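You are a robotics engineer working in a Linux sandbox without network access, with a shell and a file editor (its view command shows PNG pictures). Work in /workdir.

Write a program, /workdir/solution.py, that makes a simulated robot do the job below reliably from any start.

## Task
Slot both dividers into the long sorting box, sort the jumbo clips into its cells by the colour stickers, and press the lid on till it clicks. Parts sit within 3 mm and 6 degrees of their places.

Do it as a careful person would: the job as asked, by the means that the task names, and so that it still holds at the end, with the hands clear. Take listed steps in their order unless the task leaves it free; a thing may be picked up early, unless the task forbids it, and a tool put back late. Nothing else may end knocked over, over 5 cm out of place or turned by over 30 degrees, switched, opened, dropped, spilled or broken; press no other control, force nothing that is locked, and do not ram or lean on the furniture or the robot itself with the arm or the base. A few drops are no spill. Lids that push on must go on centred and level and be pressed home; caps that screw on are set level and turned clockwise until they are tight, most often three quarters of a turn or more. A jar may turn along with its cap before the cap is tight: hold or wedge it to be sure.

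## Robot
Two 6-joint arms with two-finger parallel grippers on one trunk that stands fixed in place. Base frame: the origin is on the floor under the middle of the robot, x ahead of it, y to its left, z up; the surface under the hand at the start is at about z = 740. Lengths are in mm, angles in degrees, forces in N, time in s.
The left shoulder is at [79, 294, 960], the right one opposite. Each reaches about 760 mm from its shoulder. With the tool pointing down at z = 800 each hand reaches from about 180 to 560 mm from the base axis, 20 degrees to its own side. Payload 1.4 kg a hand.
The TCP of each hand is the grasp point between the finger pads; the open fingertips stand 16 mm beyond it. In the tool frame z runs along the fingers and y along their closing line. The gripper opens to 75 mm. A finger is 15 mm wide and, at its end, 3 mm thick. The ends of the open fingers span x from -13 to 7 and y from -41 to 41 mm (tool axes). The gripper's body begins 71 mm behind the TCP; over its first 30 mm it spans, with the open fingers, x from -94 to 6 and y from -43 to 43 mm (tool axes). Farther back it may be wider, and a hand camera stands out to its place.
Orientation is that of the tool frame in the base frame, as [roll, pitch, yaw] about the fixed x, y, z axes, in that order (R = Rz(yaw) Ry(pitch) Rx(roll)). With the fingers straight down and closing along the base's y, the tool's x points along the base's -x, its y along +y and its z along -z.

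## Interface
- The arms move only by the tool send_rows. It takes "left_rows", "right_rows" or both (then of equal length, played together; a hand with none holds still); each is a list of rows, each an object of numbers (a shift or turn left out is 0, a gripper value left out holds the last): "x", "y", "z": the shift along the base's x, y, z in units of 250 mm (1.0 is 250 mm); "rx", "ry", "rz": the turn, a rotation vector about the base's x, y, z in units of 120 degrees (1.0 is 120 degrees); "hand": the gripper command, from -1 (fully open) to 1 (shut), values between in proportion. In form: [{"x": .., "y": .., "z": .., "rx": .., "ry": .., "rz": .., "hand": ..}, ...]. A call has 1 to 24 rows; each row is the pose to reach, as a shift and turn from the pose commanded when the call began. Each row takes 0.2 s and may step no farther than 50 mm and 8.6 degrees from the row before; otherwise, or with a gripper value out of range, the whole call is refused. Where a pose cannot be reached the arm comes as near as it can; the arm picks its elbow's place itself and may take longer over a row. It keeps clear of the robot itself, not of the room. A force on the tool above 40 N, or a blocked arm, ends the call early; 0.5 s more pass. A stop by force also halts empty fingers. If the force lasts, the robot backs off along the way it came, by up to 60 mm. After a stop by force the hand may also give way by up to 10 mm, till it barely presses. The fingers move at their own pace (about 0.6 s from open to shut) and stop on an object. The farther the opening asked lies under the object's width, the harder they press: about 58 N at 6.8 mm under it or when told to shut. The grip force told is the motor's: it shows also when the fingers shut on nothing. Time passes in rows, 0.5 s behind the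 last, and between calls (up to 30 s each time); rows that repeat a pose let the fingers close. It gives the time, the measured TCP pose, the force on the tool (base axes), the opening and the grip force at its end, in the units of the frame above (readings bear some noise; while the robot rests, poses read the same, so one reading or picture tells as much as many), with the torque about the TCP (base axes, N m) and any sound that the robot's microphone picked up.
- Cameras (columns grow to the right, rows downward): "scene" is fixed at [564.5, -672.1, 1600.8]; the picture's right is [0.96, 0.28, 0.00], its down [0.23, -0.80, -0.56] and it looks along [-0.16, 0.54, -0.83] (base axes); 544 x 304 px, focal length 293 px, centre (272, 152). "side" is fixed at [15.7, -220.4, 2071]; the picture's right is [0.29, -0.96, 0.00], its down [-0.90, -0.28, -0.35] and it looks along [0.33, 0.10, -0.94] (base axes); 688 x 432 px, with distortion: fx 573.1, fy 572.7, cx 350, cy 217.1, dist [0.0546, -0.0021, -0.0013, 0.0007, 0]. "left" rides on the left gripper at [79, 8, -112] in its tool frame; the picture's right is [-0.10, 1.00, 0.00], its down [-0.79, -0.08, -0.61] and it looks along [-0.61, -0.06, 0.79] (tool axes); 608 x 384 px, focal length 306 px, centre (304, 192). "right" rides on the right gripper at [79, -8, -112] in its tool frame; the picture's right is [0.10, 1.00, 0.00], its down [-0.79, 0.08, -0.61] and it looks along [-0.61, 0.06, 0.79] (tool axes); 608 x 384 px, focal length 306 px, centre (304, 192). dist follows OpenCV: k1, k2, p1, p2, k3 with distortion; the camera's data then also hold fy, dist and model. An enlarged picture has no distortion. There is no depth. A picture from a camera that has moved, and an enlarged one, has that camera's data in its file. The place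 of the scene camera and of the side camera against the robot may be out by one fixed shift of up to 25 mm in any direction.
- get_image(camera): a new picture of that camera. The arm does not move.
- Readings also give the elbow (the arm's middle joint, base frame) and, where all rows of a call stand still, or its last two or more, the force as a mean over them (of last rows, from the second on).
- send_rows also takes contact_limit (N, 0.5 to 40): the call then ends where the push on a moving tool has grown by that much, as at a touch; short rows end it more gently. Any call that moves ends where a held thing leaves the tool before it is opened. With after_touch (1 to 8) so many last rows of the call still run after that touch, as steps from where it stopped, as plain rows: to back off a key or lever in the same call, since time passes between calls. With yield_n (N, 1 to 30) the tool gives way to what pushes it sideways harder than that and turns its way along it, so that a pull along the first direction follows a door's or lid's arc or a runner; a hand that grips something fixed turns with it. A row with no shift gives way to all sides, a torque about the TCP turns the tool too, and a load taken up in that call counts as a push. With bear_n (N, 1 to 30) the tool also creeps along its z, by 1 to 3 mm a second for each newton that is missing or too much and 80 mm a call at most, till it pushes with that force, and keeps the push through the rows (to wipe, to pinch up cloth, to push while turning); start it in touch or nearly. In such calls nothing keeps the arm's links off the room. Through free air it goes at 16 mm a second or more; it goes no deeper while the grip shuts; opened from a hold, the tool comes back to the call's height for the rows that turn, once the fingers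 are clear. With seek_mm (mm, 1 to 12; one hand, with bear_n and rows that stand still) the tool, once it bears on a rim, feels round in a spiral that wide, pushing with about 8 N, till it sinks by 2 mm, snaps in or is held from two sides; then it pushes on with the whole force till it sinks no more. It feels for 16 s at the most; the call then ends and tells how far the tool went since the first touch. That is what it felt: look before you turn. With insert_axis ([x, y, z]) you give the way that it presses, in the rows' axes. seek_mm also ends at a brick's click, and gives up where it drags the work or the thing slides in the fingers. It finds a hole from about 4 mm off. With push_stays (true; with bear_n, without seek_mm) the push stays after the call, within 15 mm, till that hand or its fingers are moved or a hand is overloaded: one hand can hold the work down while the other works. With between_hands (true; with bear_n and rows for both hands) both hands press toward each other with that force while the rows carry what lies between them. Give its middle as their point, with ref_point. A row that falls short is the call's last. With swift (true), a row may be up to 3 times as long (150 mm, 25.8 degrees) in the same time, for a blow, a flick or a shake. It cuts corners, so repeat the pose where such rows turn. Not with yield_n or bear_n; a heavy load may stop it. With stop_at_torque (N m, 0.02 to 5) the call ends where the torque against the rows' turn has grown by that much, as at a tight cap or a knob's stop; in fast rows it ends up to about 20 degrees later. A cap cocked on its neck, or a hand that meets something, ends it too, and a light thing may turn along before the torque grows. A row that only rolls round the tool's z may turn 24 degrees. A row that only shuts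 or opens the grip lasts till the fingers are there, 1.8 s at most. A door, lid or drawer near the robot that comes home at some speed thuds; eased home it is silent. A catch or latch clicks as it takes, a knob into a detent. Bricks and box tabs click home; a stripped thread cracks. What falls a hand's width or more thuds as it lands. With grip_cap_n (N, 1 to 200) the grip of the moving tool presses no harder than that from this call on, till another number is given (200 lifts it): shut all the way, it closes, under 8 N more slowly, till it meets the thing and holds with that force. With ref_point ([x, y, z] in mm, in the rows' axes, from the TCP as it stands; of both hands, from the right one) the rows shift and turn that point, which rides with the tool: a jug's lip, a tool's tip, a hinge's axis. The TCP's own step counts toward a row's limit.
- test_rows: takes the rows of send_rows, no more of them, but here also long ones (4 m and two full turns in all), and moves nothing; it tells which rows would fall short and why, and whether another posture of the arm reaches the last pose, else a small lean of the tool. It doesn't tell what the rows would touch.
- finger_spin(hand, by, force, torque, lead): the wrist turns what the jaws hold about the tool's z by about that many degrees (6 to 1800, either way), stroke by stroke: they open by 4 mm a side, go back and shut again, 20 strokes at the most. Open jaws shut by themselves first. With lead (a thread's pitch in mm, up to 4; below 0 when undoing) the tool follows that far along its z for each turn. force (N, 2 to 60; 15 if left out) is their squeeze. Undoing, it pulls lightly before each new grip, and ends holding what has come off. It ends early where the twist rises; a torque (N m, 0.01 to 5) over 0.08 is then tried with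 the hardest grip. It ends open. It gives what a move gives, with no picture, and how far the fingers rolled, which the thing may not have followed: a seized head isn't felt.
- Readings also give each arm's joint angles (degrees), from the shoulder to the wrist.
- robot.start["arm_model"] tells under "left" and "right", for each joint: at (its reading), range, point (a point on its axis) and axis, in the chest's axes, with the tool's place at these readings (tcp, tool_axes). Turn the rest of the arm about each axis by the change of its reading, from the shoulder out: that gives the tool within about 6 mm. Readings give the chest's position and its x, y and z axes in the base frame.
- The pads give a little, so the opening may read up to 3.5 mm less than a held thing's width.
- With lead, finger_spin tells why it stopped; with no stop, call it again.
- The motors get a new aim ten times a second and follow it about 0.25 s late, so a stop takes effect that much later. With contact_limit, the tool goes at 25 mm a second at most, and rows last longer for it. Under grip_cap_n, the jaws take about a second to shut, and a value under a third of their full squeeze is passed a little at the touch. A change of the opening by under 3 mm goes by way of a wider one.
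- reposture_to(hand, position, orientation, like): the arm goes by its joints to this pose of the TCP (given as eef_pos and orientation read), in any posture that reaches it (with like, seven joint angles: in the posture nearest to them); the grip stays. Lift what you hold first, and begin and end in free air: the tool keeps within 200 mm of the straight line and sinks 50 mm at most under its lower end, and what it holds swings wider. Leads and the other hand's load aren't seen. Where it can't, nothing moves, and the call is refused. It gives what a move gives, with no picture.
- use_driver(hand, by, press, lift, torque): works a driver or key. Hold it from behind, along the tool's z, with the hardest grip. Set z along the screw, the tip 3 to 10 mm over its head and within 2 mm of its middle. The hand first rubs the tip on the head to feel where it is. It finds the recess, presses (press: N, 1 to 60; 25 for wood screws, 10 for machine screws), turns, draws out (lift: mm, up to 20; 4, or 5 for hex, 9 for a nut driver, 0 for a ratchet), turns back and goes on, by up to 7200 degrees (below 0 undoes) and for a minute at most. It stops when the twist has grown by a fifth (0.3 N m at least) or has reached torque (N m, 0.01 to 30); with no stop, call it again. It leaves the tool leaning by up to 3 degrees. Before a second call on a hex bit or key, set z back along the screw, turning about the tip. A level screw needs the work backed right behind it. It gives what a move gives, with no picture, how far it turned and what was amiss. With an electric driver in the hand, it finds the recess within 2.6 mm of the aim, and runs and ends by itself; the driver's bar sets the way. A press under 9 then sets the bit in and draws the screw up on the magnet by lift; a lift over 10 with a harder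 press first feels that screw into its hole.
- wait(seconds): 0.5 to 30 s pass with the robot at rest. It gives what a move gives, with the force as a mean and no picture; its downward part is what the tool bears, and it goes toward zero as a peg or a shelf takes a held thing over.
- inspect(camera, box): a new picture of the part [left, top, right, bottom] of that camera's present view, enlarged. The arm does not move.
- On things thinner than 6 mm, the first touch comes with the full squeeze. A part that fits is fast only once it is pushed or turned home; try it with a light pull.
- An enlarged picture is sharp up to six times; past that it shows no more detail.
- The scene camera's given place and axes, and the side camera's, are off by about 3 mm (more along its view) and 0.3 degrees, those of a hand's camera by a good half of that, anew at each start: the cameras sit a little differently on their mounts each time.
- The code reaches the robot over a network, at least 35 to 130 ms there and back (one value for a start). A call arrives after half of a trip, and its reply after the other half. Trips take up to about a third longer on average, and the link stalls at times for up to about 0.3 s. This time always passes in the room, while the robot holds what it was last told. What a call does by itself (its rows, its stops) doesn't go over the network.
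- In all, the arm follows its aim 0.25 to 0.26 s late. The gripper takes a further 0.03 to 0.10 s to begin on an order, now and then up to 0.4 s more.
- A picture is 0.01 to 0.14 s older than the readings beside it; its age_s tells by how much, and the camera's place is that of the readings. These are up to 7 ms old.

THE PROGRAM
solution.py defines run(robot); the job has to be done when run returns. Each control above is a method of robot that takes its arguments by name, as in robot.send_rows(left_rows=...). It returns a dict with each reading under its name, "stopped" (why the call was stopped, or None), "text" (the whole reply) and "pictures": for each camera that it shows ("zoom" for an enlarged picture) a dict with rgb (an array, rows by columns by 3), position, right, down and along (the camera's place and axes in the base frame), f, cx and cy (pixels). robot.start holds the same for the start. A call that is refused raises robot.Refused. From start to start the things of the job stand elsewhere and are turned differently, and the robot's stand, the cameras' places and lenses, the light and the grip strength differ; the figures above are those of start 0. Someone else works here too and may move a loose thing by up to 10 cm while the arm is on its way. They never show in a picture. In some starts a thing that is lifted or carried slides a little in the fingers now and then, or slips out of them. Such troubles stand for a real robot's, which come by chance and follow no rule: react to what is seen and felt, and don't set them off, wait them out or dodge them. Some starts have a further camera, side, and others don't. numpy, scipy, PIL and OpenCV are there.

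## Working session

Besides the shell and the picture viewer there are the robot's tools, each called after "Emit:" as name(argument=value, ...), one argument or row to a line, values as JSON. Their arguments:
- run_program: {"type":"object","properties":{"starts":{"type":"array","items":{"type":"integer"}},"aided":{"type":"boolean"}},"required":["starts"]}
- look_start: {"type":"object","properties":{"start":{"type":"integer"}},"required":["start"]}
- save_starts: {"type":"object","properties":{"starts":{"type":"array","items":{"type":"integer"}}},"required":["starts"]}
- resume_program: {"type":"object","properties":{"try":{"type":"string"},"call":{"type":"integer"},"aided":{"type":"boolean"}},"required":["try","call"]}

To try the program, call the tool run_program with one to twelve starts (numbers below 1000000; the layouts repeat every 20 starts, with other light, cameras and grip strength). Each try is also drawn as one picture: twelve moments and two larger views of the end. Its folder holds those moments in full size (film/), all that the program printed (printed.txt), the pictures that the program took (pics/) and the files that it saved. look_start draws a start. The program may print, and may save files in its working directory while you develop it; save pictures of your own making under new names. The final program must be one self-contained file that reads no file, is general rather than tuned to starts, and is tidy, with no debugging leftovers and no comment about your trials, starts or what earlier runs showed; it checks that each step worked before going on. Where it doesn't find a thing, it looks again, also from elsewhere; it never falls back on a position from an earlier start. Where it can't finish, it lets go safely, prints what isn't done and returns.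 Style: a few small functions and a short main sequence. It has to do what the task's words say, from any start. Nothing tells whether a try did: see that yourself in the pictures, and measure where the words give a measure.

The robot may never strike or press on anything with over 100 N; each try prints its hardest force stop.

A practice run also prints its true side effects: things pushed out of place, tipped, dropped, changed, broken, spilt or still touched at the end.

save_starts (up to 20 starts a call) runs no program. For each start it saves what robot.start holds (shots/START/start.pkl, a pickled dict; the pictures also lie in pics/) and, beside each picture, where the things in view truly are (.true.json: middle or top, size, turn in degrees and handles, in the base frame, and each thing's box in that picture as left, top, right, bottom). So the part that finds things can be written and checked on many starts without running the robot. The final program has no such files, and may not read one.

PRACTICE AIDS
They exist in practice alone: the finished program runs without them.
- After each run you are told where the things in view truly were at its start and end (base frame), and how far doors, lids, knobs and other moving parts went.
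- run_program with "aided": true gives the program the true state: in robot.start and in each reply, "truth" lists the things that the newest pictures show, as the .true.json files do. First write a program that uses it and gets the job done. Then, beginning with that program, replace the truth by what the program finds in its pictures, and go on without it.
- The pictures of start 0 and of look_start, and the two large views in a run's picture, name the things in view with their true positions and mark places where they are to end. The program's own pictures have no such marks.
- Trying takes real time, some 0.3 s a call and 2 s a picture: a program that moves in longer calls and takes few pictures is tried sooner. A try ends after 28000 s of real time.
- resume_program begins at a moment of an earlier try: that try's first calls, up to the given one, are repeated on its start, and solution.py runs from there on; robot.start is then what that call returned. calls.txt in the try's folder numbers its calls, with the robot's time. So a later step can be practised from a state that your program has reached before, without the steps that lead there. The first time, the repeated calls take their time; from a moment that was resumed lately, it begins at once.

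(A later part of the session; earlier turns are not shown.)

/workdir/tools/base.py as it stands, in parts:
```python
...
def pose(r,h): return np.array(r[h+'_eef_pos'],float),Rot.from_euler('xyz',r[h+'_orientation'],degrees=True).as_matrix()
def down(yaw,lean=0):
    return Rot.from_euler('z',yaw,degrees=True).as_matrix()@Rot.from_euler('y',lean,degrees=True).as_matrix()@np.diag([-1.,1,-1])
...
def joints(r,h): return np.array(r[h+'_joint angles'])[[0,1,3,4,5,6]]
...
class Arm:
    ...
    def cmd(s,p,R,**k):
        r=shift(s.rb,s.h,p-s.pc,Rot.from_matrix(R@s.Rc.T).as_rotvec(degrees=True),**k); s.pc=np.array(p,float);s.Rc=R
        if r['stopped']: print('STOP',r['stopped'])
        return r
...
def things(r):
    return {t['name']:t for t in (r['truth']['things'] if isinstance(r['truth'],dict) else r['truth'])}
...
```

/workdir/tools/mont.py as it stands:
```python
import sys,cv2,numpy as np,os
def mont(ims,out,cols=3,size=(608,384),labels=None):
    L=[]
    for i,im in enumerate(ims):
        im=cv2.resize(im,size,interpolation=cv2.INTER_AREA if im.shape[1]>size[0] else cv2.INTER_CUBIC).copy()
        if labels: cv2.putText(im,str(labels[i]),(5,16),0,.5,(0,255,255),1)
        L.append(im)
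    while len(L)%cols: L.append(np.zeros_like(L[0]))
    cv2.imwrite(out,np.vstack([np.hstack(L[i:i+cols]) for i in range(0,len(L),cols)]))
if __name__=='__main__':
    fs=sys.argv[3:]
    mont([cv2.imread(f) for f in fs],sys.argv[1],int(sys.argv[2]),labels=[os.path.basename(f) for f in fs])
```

```bash
cd /workdir; ls runs; cat runs/*_start4/printed.txt
```

```text
002_start9
003_start9
004_start10
004_start25
004_start4
wait [ 0.06 -1.08  0.79  0.39 -0.26  0.16] [-3.8, -1.5, -0.1]
wait [ 0.04 -1.07  0.77  0.4  -0.26  0.14] [-3.8, -1.7, -0.4]
wait [ 0.03 -1.06  0.74  0.41 -0.26  0.23] [-4.0, -1.0, 0.8]
0 0.5 [ 0.35 -0.94  0.54  0.14 -0.1   0.25] [-0.9, -0.9, -0.3] 7.4
0 1 [ 0.62 -0.83  0.38  0.01 -0.24  0.02] [0.6, 0.2, -0.6] 8.2
0 1.5 [ 1.21 -0.74  0.33  0.15 -0.1   0.01] [-7.2, -4.0, -0.3] 8.9
0 2 [ 1.77 -0.87  0.48 -0.01 -0.15  0.07] [-2.5, -1.8, -0.4] 9.7
0 2.1 [ 1.88 -0.81  0.33  0.09 -0.15  0.08] [-0.2, 0.3, 0.6] 10.4
0 2.2 [ 1.88 -0.81  0.34  0.07 -0.15  0.08] [-3.2, -1.2, 0.4] 11.2
0 2.3 [ 2.08 -0.79  0.37  0.03 -0.15  0.08] [-4.8, -2.4, 0.0] 11.9
0 2.4 [ 2.14 -0.76  0.29  0.08 -0.15  0.14] [1.6, -0.6, -0.2] 12.7
0 2.5 [ 2.27 -0.82  0.44 -0.01 -0.15  0.07] [-1.0, -1.9, 0.4] 13.5
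0 2 [ 2.14 -0.8   0.45 -0.04 -0.15  0.14] [-3.4, -1.2, 0.3] 14.3
0 1.5 [ 1.92 -0.82  0.43 -0.01 -0.15  0.12] [-1.7, 0.1, 0.4] 15.2
0 1 [ 1.27 -0.9   0.59 -0.18 -0.11  0.07] [1.3, 0.3, 1.4] 15.9
0 0.5 [ 0.84 -0.72  0.26  0.06 -0.15 -0.06] [0.3, 1.2, 0.0] 16.7
0 0 [ 0.33 -0.54  0.06  0.21 -0.1   0.03] [-7.8, -3.2, 0.1] 17.4
0 -0.25 [ 0.06 -0.47 -0.06  0.13 -0.15 -0.04] [-3.8, -0.4, 0.1] 18.3
0 -0.5 [-0.1  -0.52 -0.01  0.14 -0.15  0.  ] [-1.8, -0.3, -0.2] 19.0
0 -0.75 [-0.41 -0.5   0.    0.15 -0.06  0.09] [0.8, 1.0, 0.2] 19.8
0 -1 [-0.52 -0.43 -0.08  0.16 -0.06 -0.03] [-2.1, -0.1, -0.6] 20.5
0 -2 [-1.54 -0.51  0.07 -0.01 -0.02  0.16] [-0.4, -0.4, -0.5] 21.3
0 0 [-0.21 -0.5   0.    0.01 -0.11 -0.01] [1.1, 0.4, 2.1] 22.1
1 0.5 [-0.21 -0.48  0.29 -0.21 -0.15  0.09] [0.8, 0.4, 0.9] 22.9
1 1 [-0.2  -0.18  0.55 -0.32 -0.13  0.  ] [-3.2, -1.7, 0.3] 23.6
1 1.5 [-0.2   0.17  0.42 -0.32 -0.12  0.  ] [-0.3, 0.4, 1.5] 24.4
1 2 [-0.12  1.23  0.2   0.31 -0.02 -0.03] [-7.6, -3.3, -0.5] 25.1
1 2.1 [-0.17  1.38  0.24  0.18 -0.15  0.02] [-4.4, -2.5, 0.2] 25.9
1 2.2 [-0.15  1.43  0.17  0.2  -0.15  0.04] [-2.0, -2.0, 0.5] 26.6
1 2.3 [-0.12  1.59  0.1   0.24 -0.1   0.06] [-2.9, -1.7, 0.4] 27.4
1 2.4 [-0.16  1.57  0.12  0.01 -0.11  0.03] [0.1, 0.1, 0.2] 28.1
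1 2.5 [-0.16  1.55  0.18 -0.02 -0.11  0.03] [-0.3, -0.4, 0.8] 28.9
1 2 [-0.17  1.53  0.2   0.07 -0.15  0.02] [-2.8, -1.3, -0.3] 29.7
1 1.5 [-0.13  1.38  0.22  0.02 -0.07 -0.04] [3.6, 1.8, -0.4] 30.4
1 1 [-0.13  1.48  0.06  0.17 -0.11  0.06] [0.7, -1.2, -0.9] 31.2
1 0.5 [-0.14  1.32  0.24 -0.3  -0.13  0.05] [3.4, 2.2, -0.6] 31.9
1 0 [-0.16  1.1   0.17 -0.13 -0.18  0.04] [3.5, 1.8, -1.0] 32.7
1 -0.25 [-0.15  1.21 -0.13  0.26 -0.17  0.05] [-0.3, -0.5, -0.8] 33.5
1 -0.5 [-0.15  0.84 -0.03  0.04 -0.06  0.05] [-1.3, -0.8, -1.6] 34.2
1 -0.75 [-0.2   0.7  -0.12  0.18 -0.01 -0.  ] [0.9, 0.7, -1.8] 35.0
1 -1 [-0.14 -0.06 -0.    0.02 -0.09 -0.04] [7.7, 2.9, -0.7] 35.7
1 -2 [-0.16 -1.06 -0.07  0.1  -0.09  0.04] [4.5, 1.8, -1.0] 36.5
1 0 [-0.16 -0.93 -0.04 -0.19 -0.14  0.03] [0.8, 1.2, 0.4] 37.3
2 0.5 [-0.17 -0.93  0.8  -0.36 -0.11  0.03] [2.1, 0.8, 2.0] 38.0
2 1 [-0.22 -0.62  1.   -0.1  -0.12 -0.02] [-5.7, -1.1, 0.1] 38.8
2 1.5 [-0.24 -0.56  2.02 -0.43 -0.14 -0.04] [-4.8, -1.6, -0.4] 39.6
2 2 [-0.25 -0.61  2.06 -0.5  -0.09 -0.05] [3.5, 1.7, 0.2] 40.4
2 2.1 [-0.14 -0.56  2.16 -0.43 -0.09 -0.05] [1.1, 0.4, 0.5] 41.1
2 2.2 [-0.13 -0.55  2.16 -0.09 -0.03 -0.04] [1.9, 0.3, -0.5] 42.0
2 2.3 [-0.2  -0.52  2.14 -0.09 -0.03 -0.01] [2.8, 1.8, 0.3] 42.8
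2 2.4 [-0.19 -0.57  2.33 -0.15 -0.07 -0.  ] [0.9, -0.4, 0.4] 43.5
2 2.5 [-0.1  -0.65  2.91 -0.3  -0.01 -0.02] [2.5, 0.4, 0.6] 44.3
2 2 [-0.14 -0.52  2.19  0.26 -0.1  -0.05] [-4.0, -1.9, -1.4] 45.1
2 1.5 [-0.09 -0.28  1.18  0.4  -0.04  0.01] [2.0, 0.2, 0.0] 45.9
2 1 [-0.09 -0.24  1.16  0.38 -0.04  0.  ] [-2.8, -0.6, -1.2] 46.7
2 0.5 [-0.13 -0.31  1.12  0.17 -0.01  0.07] [-2.0, -1.4, -1.7] 47.4
2 0 [-0.08 -0.24  0.17  0.25 -0.08  0.02] [-4.4, -1.6, -1.4] 48.2
2 -0.25 [-0.03 -0.3   0.22  0.12  0.09  0.07] [-1.7, -1.2, -0.6] 49.0
2 -0.5 [-0.11 -0.29  0.21 -0.05 -0.05 -0.01] [-1.1, -0.1, -0.1] 49.7
2 -0.75 [-0.2  -0.22 -0.62  0.08  0.01  0.  ] [-6.1, -2.4, -1.4] 50.5
2 -1 [-0.16 -0.31 -0.54 -0.04 -0.04  0.03] [-2.5, -1.5, 0.6] 51.2
2 -2 [-0.09 -0.16 -1.45  0.14 -0.1   0.  ] [-2.0, -1.1, -0.3] 52.0
2 0 [-0.26 -0.27 -0.35  0.03 -0.07 -0.06] [4.0, 1.0, 0.1] 52.8
3 0.5 [-0.15 -0.32  0.45 -0.03 -0.04 -0.05] [0.0, -0.8, -0.1] 53.5
3 1 [-0.15 -0.29  0.35  0.35 -0.07 -0.05] [0.9, 0.4, -0.4] 54.3
3 1.5 [-0.08 -0.23  0.25  0.74 -0.01  0.02] [1.2, 0.4, 0.4] 55.0
3 2 [-0.22 -0.31  0.4   1.12  0.01 -0.03] [-1.2, -0.6, 0.0] 55.8
3 2.1 [-0.13 -0.32  0.47  1.06  0.01 -0.03] [1.8, 0.0, -0.4] 56.6
3 2.2 [-0.18 -0.26  0.42  1.46 -0.07 -0.09] [-3.2, -1.7, -0.2] 57.3
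3 2.3 [-0.18 -0.27  0.39  1.4  -0.03  0.01] [2.7, 0.2, 0.6] 58.1
3 2.4 [-0.16 -0.29  0.43  1.92 -0.05 -0.07] [-1.0, -0.4, -0.4] 58.8
3 2.5 [-0.16 -0.26  0.39  1.94 -0.05 -0.08] [-0.4, -1.1, -1.2] 59.6
3 2 [-0.14 -0.29  0.45  1.8  -0.01 -0.05] [-1.9, -1.5, -1.3] 60.4
3 1.5 [-0.12 -0.32  0.41  1.25  0.06 -0.03] [3.3, 1.1, 0.0] 61.1
3 1 [-0.11 -0.29  0.45  0.6  -0.01 -0.01] [3.0, 0.2, -0.1] 61.9
3 0.5 [-0.21 -0.25  0.27  0.43  0.02 -0.01] [3.9, 2.0, -1.2] 62.8
3 0 [-0.1  -0.28  0.31 -0.16 -0.05 -0.  ] [5.7, 1.9, 0.2] 63.5
3 -0.25 [-0.1  -0.18  0.23 -0.05 -0.    0.  ] [-2.4, -1.1, 0.5] 64.3
3 -0.5 [-0.03 -0.32  0.3  -0.29  0.03  0.07] [2.7, 0.8, -1.0] 65.0
3 -0.75 [-0.05 -0.31  0.32 -0.54  0.02  0.05] [0.6, -0.4, -0.1] 65.8
3 -1 [-0.06 -0.24  0.23 -1.02 -0.09  0.03] [1.9, 0.4, 0.5] 66.5
3 -2 [-0.07 -0.32  0.31 -1.55 -0.06  0.02] [3.6, 1.2, 0.4] 67.5
3 0 [-0.07 -0.26  0.29 -0.38 -0.06 -0.07] [-1.8, -1.0, 0.2] 68.3
4 0.5 [-0.09 -0.29  0.35 -0.38  0.03  0.01] [-0.3, -0.7, 0.2] 69.1
4 1 [-0.12 -0.3   0.29 -0.37  0.39  0.08] [2.8, 1.3, 0.7] 69.8
4 1.5 [-0.08 -0.29  0.32 -0.03  0.98  0.02] [-2.4, -0.8, 0.0] 70.6
4 2 [-0.02 -0.22  0.24 -0.13  1.7  -0.01] [-3.1, -1.8, 0.3] 71.3
4 2.1 [-0.09 -0.16  0.12 -0.02  1.56  0.02] [-1.0, -1.5, 0.5] 72.1
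4 2.2 [-0.11 -0.25  0.23 -0.14  1.6   0.  ] [0.2, 0.3, -0.9] 72.8
4 2.3 [-0.11 -0.24  0.24 -0.16  1.6   0.  ] [0.3, 0.6, -0.1] 73.6
4 2.4 [-0.07 -0.29  0.35 -0.22  1.83  0.04] [0.7, 0.1, 1.0] 74.3
4 2.5 [-0.03 -0.34  0.4  -0.23  2.05  0.09] [2.1, 1.3, -0.1] 75.1
4 2 [-0.08 -0.25  0.29 -0.16  1.92  0.03] [1.7, 0.5, -0.1] 75.9
4 1.5 [-0.07 -0.24  0.27  0.04  1.84  0.04] [-1.7, -1.6, 0.3] 76.7
4 1 [-0.04 -0.29  0.25 -0.02  1.56  0.07] [2.6, 1.0, 0.8] 77.4
4 0.5 [-0.23 -0.25  0.29 -0.04  0.98 -0.03] [3.7, 2.2, 0.8] 78.2
4 0 [-0.11 -0.31  0.35 -0.07  0.67 -0.01] [4.7, 2.2, -0.5] 78.9
4 -0.25 [-0.1  -0.31  0.39 -0.1   0.45  0.  ] [0.4, -0.7, -0.2] 79.7
4 -0.5 [-0.12 -0.28  0.33 -0.05  0.   -0.02] [4.0, 2.1, 0.0] 80.4
4 -0.75 [-0.09 -0.26  0.33 -0.02 -0.13  0.01] [0.9, -0.5, -0.7] 81.2
4 -1 [-0.1  -0.22  0.3  -0.02 -0.36  0.  ] [0.4, 0.8, -0.4] 82.0
4 -2 [-0.29 -0.25  0.32 -0.05 -1.43 -0.09] [-0.7, 0.1, -0.6] 82.7
4 0 [-0.27 -0.31  0.34 -0.07 -0.31  0.03] [4.0, 2.5, -0.6] 83.6
5 0.5 [ 0.   -0.27  0.4  -0.17 -0.09  0.2 ] [-2.8, -1.9, 0.4] 84.6
5 1 [-0.12 -0.27  0.35 -0.16 -0.18  0.18] [1.1, -0.2, 0.3] 85.3
5 1.5 [-0.18 -0.21  0.27 -0.14 -0.18  0.62] [0.6, 0.3, 0.6] 86.1
5 2 [-0.15 -0.31  0.4  -0.18 -0.18  1.25] [1.2, 0.5, 0.2] 86.8
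5 2.1 [-0.13 -0.3   0.38 -0.17 -0.18  1.27] [1.1, 0.7, 0.6] 87.6
5 2.2 [-0.26 -0.35  0.42 -0.16 -0.18  1.74] [3.2, 1.6, -1.2] 88.3
5 2.3 [-0.13 -0.32  0.43 -0.19 -0.18  1.77] [0.2, 0.1, 0.3] 89.1
5 2.4 [-0.13 -0.32  0.43 -0.19 -0.18  1.77] [1.1, 0.3, 0.0] 89.9
5 2.5 [-0.13 -0.32  0.44 -0.21 -0.18  1.77] [0.6, 0.1, 0.1] 90.6
5 2 [-0.06 -0.24  0.36 -0.12 -0.22  1.64] [-2.9, -2.1, -0.5] 91.4
5 1.5 [-0.07 -0.29  0.41 -0.21 -0.18  1.53] [-0.3, 0.2, 0.3] 92.2
5 1 [-0.11 -0.3   0.42 -0.21 -0.18  1.49] [-0.8, 0.1, 0.1] 92.9
5 0.5 [-0.08 -0.34  0.43 -0.18 -0.18  1.02] [-0.4, 0.3, 0.3] 93.7
5 0 [-0.12 -0.18  0.22 -0.04 -0.22  0.48] [-1.9, -0.3, -1.1] 94.5
5 -0.25 [-0.08 -0.29  0.38 -0.18 -0.18  0.12] [-0.9, -0.8, 0.1] 95.2
5 -0.5 [-0.08 -0.29  0.38 -0.18 -0.18  0.12] [-0.9, -0.4, -0.2] 96.0
5 -0.75 [-0.11 -0.23  0.27 -0.13 -0.18 -0.41] [1.1, 0.8, 0.0] 96.7
5 -1 [-0.1  -0.25  0.31 -0.15 -0.18 -0.4 ] [-0.2, 0.7, -0.1] 97.5
5 -2 [-0.13 -0.24  0.33 -0.16 -0.18 -1.43] [-0.8, -0.8, -0.2] 98.2
5 0 [-0.   -0.37  0.48 -0.29 -0.14 -0.6 ] [4.0, 1.4, -0.3] 99.0
45 0 [0, 0, 80] [-0.46 -0.79 -0.38  0.31 -0.25  0.44]
90 0 [0, 0, 80] [-0.51  1.06 -0.46  0.46 -0.19  0.29]
130 0 [0, 0, 80] [-0.27  0.88 -0.44  0.38 -0.1   0.32]
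90 0 [0, 0, 80] [ 0.32 -0.81  0.44 -0.12 -0.05 -0.38]
0 0 [0, 0, 80] [ 0.37  0.19  0.55 -0.43 -0.03 -0.43]
-45 0 [0, 0, 80] [ 0.3   0.53  0.15  0.08  0.01 -0.5 ]
-80 0 [0, 0, 80] [ 0.26  0.89 -0.31  0.37  0.13 -0.43]
0 0 [-100, 0, 150] [-0.36  0.82 -0.32 -0.5  -0.    0.44]
0 0 [-150, -100, 150] [ 0.47  0.37 -0.47  0.7   0.21  0.67]
0 0 [-100, 100, 150] [-0.12 -0.84  0.65 -0.23 -0.17 -0.22]
0 0 [0, -120, 150] [ 0.13 -1.33  0.97 -0.58  0.37  0.43]
0 -20 [40, 0, 100] [-0.16 -0.95  0.37 -0.06 -0.48 -0.62]
0 25 [-80, 0, 130] [ 0.01 -2.8   3.16 -4.37  1.68  0.95]
0 0 [-30, 0, 200] [-0.16 -0.67  3.14 -3.33  0.52 -0.46]
```

```bash
cd /workdir; cat > tools/vis0.py <<'E'
import sys; sys.path.insert(0,'tools')
from base import *
import cv2, itertools
from scipy.ndimage import map_coordinates, maximum_filter
from scipy.optimize import least_squares
def T(R,p):
    M=np.eye(4);M[:3,:3]=R;M[:3,3]=p;return M
def camT(p): return T(Rot.from_matrix(np.array([p['right'],p['down'],p['along']]).T).as_matrix(),p['position'])
def ap(M,X): return X@M[:3,:3].T+M[:3,3]
def proj(p,M,X):
    Y=ap(M,X); return Y[...,:2]/Y[...,2:]*p['f']+[p['cx']-.5,p['cy']-.5]
def samp(im,uv):
    sh=uv.shape[:-1]; u=uv.reshape(-1,uv.shape[-2] if uv.ndim>2 else 1,2).astype(np.float32)
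    return cv2.remap(im,u,None,cv2.INTER_LINEAR,borderValue=(np.nan,)*3).reshape(sh+im.shape[2:])
def ex(v): return T(Rot.from_rotvec(v[3:6],degrees=True).as_matrix(),v[:3])
def lg(M): return np.r_[M[:3,3],Rot.from_matrix(M[:3,:3]).as_rotvec(degrees=True)]
inv=np.linalg.inv
def blobs(p):
    im=cv2.GaussianBlur(p['rgb'],(0,0),.6); out=[]
    g=im.astype(np.float32).min(2).astype(np.uint8)
    for th in range(40,240,8):
        cs,_=cv2.findContours((g<th).astype(np.uint8),cv2.RETR_LIST,cv2.CHAIN_APPROX_NONE)
        C=camT(p)
        for c in cs:
            if len(c)<20: continue
            c=c[:,0].astype(float); d=np.c_[(c-[p['cx'],p['cy']])/p['f'],np.ones(len(c))]@C[:3,:3].T
            if d[:,2].max()>-.1: continue
            X=(C[:3,3]+d*((742-C[2,3])/d[:,2])[:,None])[:,:2]
            m=X.mean(0); r=np.linalg.norm(X-m,axis=1)
            if 7<r.mean()<12.5 and r.std()<.9 and all(np.linalg.norm(m-o)>5 for o in out): out.append(m)
    return np.array(out).reshape(-1,2)
def cells(a,b): return np.array([[-a,-b,0],[0,-b,0],[0,b,0],[a,-b,0],[a,b,0.]])
def coarse(p):
    B=blobs(p); z=B[:,0]+1j*B[:,1]; c=cells(59.3,12.3); w=c[:,0]+1j*c[:,1]; best=(0,)
    for i,j in itertools.permutations(range(len(z)),2):
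        for a,b in itertools.combinations(range(5),2):
            s=(z[i]-z[j])/(w[a]-w[b])
            if not .8<abs(s)<1.2: continue
            D=abs((z[i]+s*(w-w[a]))[:,None]-z); sc=np.maximum(0,1-(D.min(1)/9)**2).sum()
            if sc>best[0]: best=(sc,D.argmin(1),D.min(1)<9,s,z[i]-s*w[a])
    if best[0]<2.5: return None
    _,ix,ok,s,o=best; C=inv(camT(p))
    M0=C@ex([o.real,o.imag,742,0,0,np.angle(s,deg=True)])
    uv=proj(p,C,np.c_[B[ix[ok]],np.full(ok.sum(),742)])
    r=least_squares(lambda v:np.r_[(proj(p,M0@ex(v),c[ok])-uv).ravel(),v[3:]/10],np.zeros(6))
    return M0@ex(r.x),ok
def ringpts(p,M,ok,a=59.3,b=12.3):
    g=p['rgb'].astype(np.float32).max(2); an=np.arange(48)*np.pi/24; U=np.c_[np.cos(an),np.sin(an),0*an]; rr=np.arange(8,11.3,.05); out=[]
    for k,c in enumerate(cells(a,b)):
        if not ok[k]: continue
        uv=proj(p,M,c+U[:,None]*rr[:,None]); v=map_coordinates(g,[uv[...,1],uv[...,0]],order=3)
        i=v.argmin(1); good=(i>2)&(i<len(rr)-3)
        out.append((k,uv[np.arange(48),i][good]))
    return out
def back(p,M,uv,z=0):
    C=inv(M); d=np.c_[(uv-[p['cx']-.5,p['cy']-.5])/p['f'],np.ones(len(uv))]@C[:3,:3].T
    return C[:3,3]+d*((z-C[2,3])/d[:,2])[:,None]
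def res(p,M,P,a,b,rad): return np.concatenate([np.linalg.norm(back(p,M,uv)-cells(a,b)[k],axis=1)-rad[k] for k,uv in P])
def fit(p,a=59.3,b=12.3,M=None,ok=None):
    if M is None:
        c=coarse(p)
        if c is None: return None
        M,ok=c
    for _ in range(3):
        P=ringpts(p,M,ok,a,b)
        r=least_squares(lambda v:res(p,M@ex(v),P,a,b,9.6+v[6:]),np.zeros(11),loss='soft_l1',f_scale=.1); M=M@ex(r.x)
    return M,P,r.fun.std(),9.6+r.x[6:]
def pics(run,cams=('right','left','zoom')):
    L=pickle.load(open(f'runs/{run}/log.pkl','rb')); last=L[0][2]; out=[]
    for i,(n,k,r) in enumerate(L):
        if 'right_eef_pos' in r: last=r
        if n!='start':
            for c,p in r['pictures'].items():
                if c in cams: out.append((i,k.get('camera'),p,last,r))
    return L,out
E
cat > tmp/t.py <<'E'
import sys; sys.path.insert(0,'tools')
from vis0 import *
for run in ['004_start4','004_start10','004_start25']:
    L,PP=pics(run); t=things(L[0][2])['long sorting box']; B=ex([*t['centre'][:2],741.6,0,0,t['yaw']]); D=[]
    for i,c,p,last,r in PP:
        f=fit(p)
        if f is None: print(i,None); continue
        M,P,s,rad=f
        tool=T(*pose(last,'right')[::-1]); mount=inv(tool)@camT(p)
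        true=B@inv(M)@inv(mount)
        if run.endswith('4') or i>145: print(i,len(P),'%.2f'%s,true[:3,3]-tool[:3,3],lg(true@inv(tool))[3:],joints(last,'right'))
        if len(P)==5 and s<.15: D.append((p,M,P))
    print(lg(mount))
    r=least_squares(lambda v:np.concatenate([res(p,M@ex(v[6+6*k:12+6*k]),P,59.3,12.3+v[0],9.6+v[1:6]) for k,(p,M,P) in enumerate(D)]),np.zeros(6+6*len(D)),loss='soft_l1',f_scale=.1)
    print('b',12.3+r.x[0],9.6+r.x[1:6])
E
python3 tmp/t.py
```

```text
2 5 0.26 [-2.27  2.96 -1.86] [-0.36 -0.93  1.65] [24.3 48.9 67.  64.3 89.7 24.4]
15 5 0.30 [-0.87  0.82 -2.16] [-0.32 -0.93  1.4 ] [26.5 49.1 66.8 63.7 89.8 24.3]
26 4 0.22 [-1.96  3.4  -2.18] [-0.3  -0.77  1.77] [22.6 49.4 66.4 63.8 90.  24.3]
37 5 0.18 [-0.8   0.64 -1.91] [-0.17 -0.9   1.4 ] [24.1 51.4 66.6 63.7 89.9 24.2]
48 4 0.27 [-1.16  0.93 -2.71] [-0.36 -0.87  1.43] [24.1 48.9 66.3 63.8 89.9 24.2]
59 5 0.28 [-0.88  1.26 -2.47] [-0.45 -0.92  1.42] [24.1 49.3 69.2 63.5 89.9 24.2]
70 4 0.26 [-1.01  0.92 -2.4 ] [-0.45 -0.87  1.31] [24.1 49.7 65.1 63.8 89.9 24.2]
81 5 0.17 [-0.48  1.9  -2.47] [-0.32 -1.    1.46] [24.1 49.6 66.8 65.6 90.  24.2]
92 4 0.35 [-1.17  1.55 -2.25] [-0.66 -0.69  1.49] [24.2 49.6 66.6 62.2 90.  24.3]
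103 4 0.22 [-1.16  1.45 -2.29] [-0.22 -0.78  1.44] [24.2 49.6 66.7 63.6 92.1 24.3]
114 4 0.24 [-1.45  2.18 -2.42] [-0.51 -1.    1.63] [23.9 49.6 66.7 63.7 88.6 24.2]
125 4 0.23 [-1.08  2.23 -2.21] [-0.6  -0.78  1.57] [24.1 49.6 66.8 63.5 89.8 26. ]
136 4 0.16 [-1.42  1.91 -2.25] [-0.36 -0.86  1.54] [24.1 49.7 66.7 63.6 89.8 22.7]
139 None
141 None
143 5 0.25 [ 2.69 -1.09 -1.89] [ 0.2  -1.01  1.3 ] [ 32.2  40.1  86.2  54.6  89.9 -97.2]
145 None
147 5 0.31 [-2.5   2.58 -2.51] [-0.31 -0.95  1.81] [24.6 50.5 67.4 62.5 90.  23.8]
149 4 0.10 [ 8.25 -5.87 -2.45] [  -1.1     0.44 -178.2 ] [21.5 44.8 77.8 58.1 90.  65.7]
151 None
153 None
155 None
157 3 0.14 [ 147.48 -174.16   -5.48] [  -1.87    0.67 -178.49] [41.7 38.6 70.4 70.6 89.8 41.5]
159 None
161 None
163 5 0.21 [ 1.14  2.78 -2.33] [ 0.13 -0.98  1.6 ] [24.9 51.5 60.2 87.2 81.4 23.7]
165 5 0.25 [-2.91  0.76 -3.36] [-0.09 -1.09  1.43] [25.6 39.5 60.2 79.4 90.6 25.4]
[  79.4    -8.27 -111.99  -30.59  -27.74   81.08]Traceback (most recent call last):
  File "/workdir/tmp/t.py", line 14, in <module>
    r=least_squares(lambda v:np.concatenate([res(p,M@ex(v[6+6*k:12+6*k]),P,59.3,12.3+v[0],9.6+v[1:6]) for k,(p,M,P) in enumerate(D)]),np.zeros(6+6*len(D)),loss='soft_l1',f_scale=.1)
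    return func(*args, **kwargs)
    vector_fun = VectorFunction(
        fun_wrapped,
    ...<6 lines>...
        workers=workers
    )
    self._update_fun()
    ~~~~~~~~~~~~~~~~^^
    self.f = self.fun_wrapped(xp_copy(self.x))
             ~~~~~~~~~~~~~~~~^^^^^^^^^^^^^^^^^
    return np.atleast_1d(self.fun(x))
                         ~~~~~~~~^^^
    return self.f(x, *self.args, **self.kwargs)
           ~~~~~~^^^^^^^^^^^^^^^^^^^^^^^^^^^^^^
  File "/workdir/tmp/t.py", line 14, in <lambda>
    r=least_squares(lambda v:np.concatenate([res(p,M@ex(v[6+6*k:12+6*k]),P,59.3,12.3+v[0],9.6+v[1:6]) for k,(p,M,P) in enumerate(D)]),np.zeros(6+6*len(D)),loss='soft_l1',f_scale=.1)
                             ~~~~~~~~~~~~~~^^^^^^^^^^^^^^^^^^^^^^^^^^^^^^^^^^^^^^^^^^^^^^^^^^^^^^^^^^^^^^^^^^^^^^^^^^^^^^^^^^^^^^^^^^
ValueError: need at least one array to concatenate
```

```bash
cd /workdir; cat >> tools/base.py <<'E'
def zoom(rb,cam,X,z):
    if cam in('left','right'):
        p0,R0=pose(rb.start,cam); p1,R1=pose(rb.last,cam); X=p0+R0@R1.T@(np.array(X)-p1)
    c=rb.start['pictures'][cam]; Y=np.array([c['right'],c['down'],c['along']])@(X-c['position'])
    H,W=c['rgb'].shape[:2]; w,h=round(W/z/2),round(H/z/2)
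    u=int(np.clip(Y[0]/Y[2]*c['f']+c['cx'],w,W-w)); v=int(np.clip(Y[1]/Y[2]*c['f']+c['cy'],h,H-h))
    return rb.inspect(camera=cam,box=[u-w,v-h,u+w,v+h])
def at(t,v): return np.array(t['centre'])+Rot.from_euler('z',t['yaw'],degrees=True).apply(v)
E
cat tools/base.py > solution.py; cat >> solution.py <<'E'
def main(rb):
    T=things(rb.start); A=Arm(rb,'right'); Lf=Arm(rb,'left')
    B=T['long sorting box']; b=at(B,[0,0,0])
    for yaw,d in [(-25,[-25,10,55]),(65,[0,-25,55]),(25,[-40,-20,45])]:
        A.cmd(b+d,down(yaw))
        zoom(rb,'right',b,1.5); zoom(rb,'right',at(B,[30,0,0]),3.5); zoom(rb,'right',at(B,[30,22,0]),6)
    K=T['slotted block']; k=at(K,[0,0,0])
    A.cmd(k+[0,-55,45],down(87)); zoom(rb,'right',k,2.2); zoom(rb,'right',at(K,[25,0,10]),5)
    A.cmd(k+[-40,0,45],down(0)); zoom(rb,'right',k,2.5); zoom(rb,'right',at(K,[25,-15,10]),6)
    zoom(rb,'scene',A.pc,6);zoom(rb,'side',A.pc,6)
    D=T['long box lid']; d=at(D,[-92,0,0])
    A.cmd(d+[-30,0,35],down(20)); zoom(rb,'right',d,4)
    M=T['ribbed sorting mat']; m=at(M,[0,0,0])
    Lf.cmd(m+[-40,70,50],down(-88)); rb.get_image(camera='left'); zoom(rb,'left',[416,169,751],3)
    Lf.cmd(m+[-140,20,40],down(0)); rb.get_image(camera='left'); zoom(rb,'left',[360,150,751],3)
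    zoom(rb,'scene',[700,-90,880],2)
E
```

```text
(no output)
```

Emit:
run_program(
  starts=[4],
  aided=true,
)

```text
start 4: the program ran to its end; ended at 20 s after 29 calls; force stops 0; side effects: none; picture: runs/005_start4/film.png
truly, at the start (base frame, mm): long sorting box middle [443.0, -108.0, 750.0], turned 155.0 degrees; box divider middle [448.0, -212.0, 755.0], turned -93.0 degrees; box divider middle [445.0, -262.0, 755.0], turned -93.0 degrees; jumbo clip middle [370.0, 169.0, 751.0], turned -92.0 degrees; jumbo clip middle [375.0, 85.0, 751.0], turned 78.0 degrees; jumbo clip middle [416.0, 169.0, 751.0], turned -84.0 degrees; jumbo clip middle [420.0, 85.0, 751.0], turned 109.0 degrees; jumbo clip middle [459.0, 168.0, 751.0], turned -76.0 degrees; jumbo clip middle [462.0, 86.0, 751.0], turned 79.0 degrees; jumbo clip middle [504.0, 169.0, 751.0], turned 94.0 degrees; jumbo clip middle [510.0, 89.0, 751.0], turned -97.0 degrees; jumbo clip middle [552.0, 172.0, 751.0], turned -97.0 degrees; jumbo clip middle [553.0, 87.0, 751.0], turned -97.0 degrees; long box lid middle [605.0, -381.0, 744.0], turned 0.0 degrees; ribbed sorting mat middle [462.0, 128.0, 745.0], turned -88.0 degrees; slotted block middle [447.0, -237.0, 747.0], turned -93.0 degrees
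truly, at the end (base frame, mm): long sorting box middle [443.0, -108.0, 750.0], turned 155.0 degrees; box divider middle [448.0, -212.0, 755.0], turned -93.0 degrees; box divider middle [445.0, -262.0, 755.0], turned -93.0 degrees; jumbo clip middle [370.0, 169.0, 751.0], turned -92.0 degrees; jumbo clip middle [375.0, 85.0, 751.0], turned 78.0 degrees; jumbo clip middle [416.0, 169.0, 751.0], turned -84.0 degrees; jumbo clip middle [420.0, 85.0, 751.0], turned 109.0 degrees; jumbo clip middle [459.0, 168.0, 751.0], turned -76.0 degrees; jumbo clip middle [462.0, 86.0, 751.0], turned 79.0 degrees; jumbo clip middle [504.0, 169.0, 751.0], turned 94.0 degrees; jumbo clip middle [510.0, 89.0, 751.0], turned -97.0 degrees; jumbo clip middle [552.0, 172.0, 751.0], turned -97.0 degrees; jumbo clip middle [553.0, 87.0, 751.0], turned -97.0 degrees; long box lid middle [524.0, -413.0, 744.0], turned -1.0 degrees; ribbed sorting mat middle [462.0, 128.0, 745.0], turned -88.0 degrees; slotted block middle [447.0, -237.0, 747.0], turned -93.0 degrees
```

```bash
cd /workdir; F=($(ls runs/005_start4/pics/*.png | grep -v 000_)); python3 tools/mont.py tmp/a.png 3 ${F[@]:0:9};  python3 tools/mont.py tmp/b.png 3 ${F[@]:9}
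```

```text
(no output)
```

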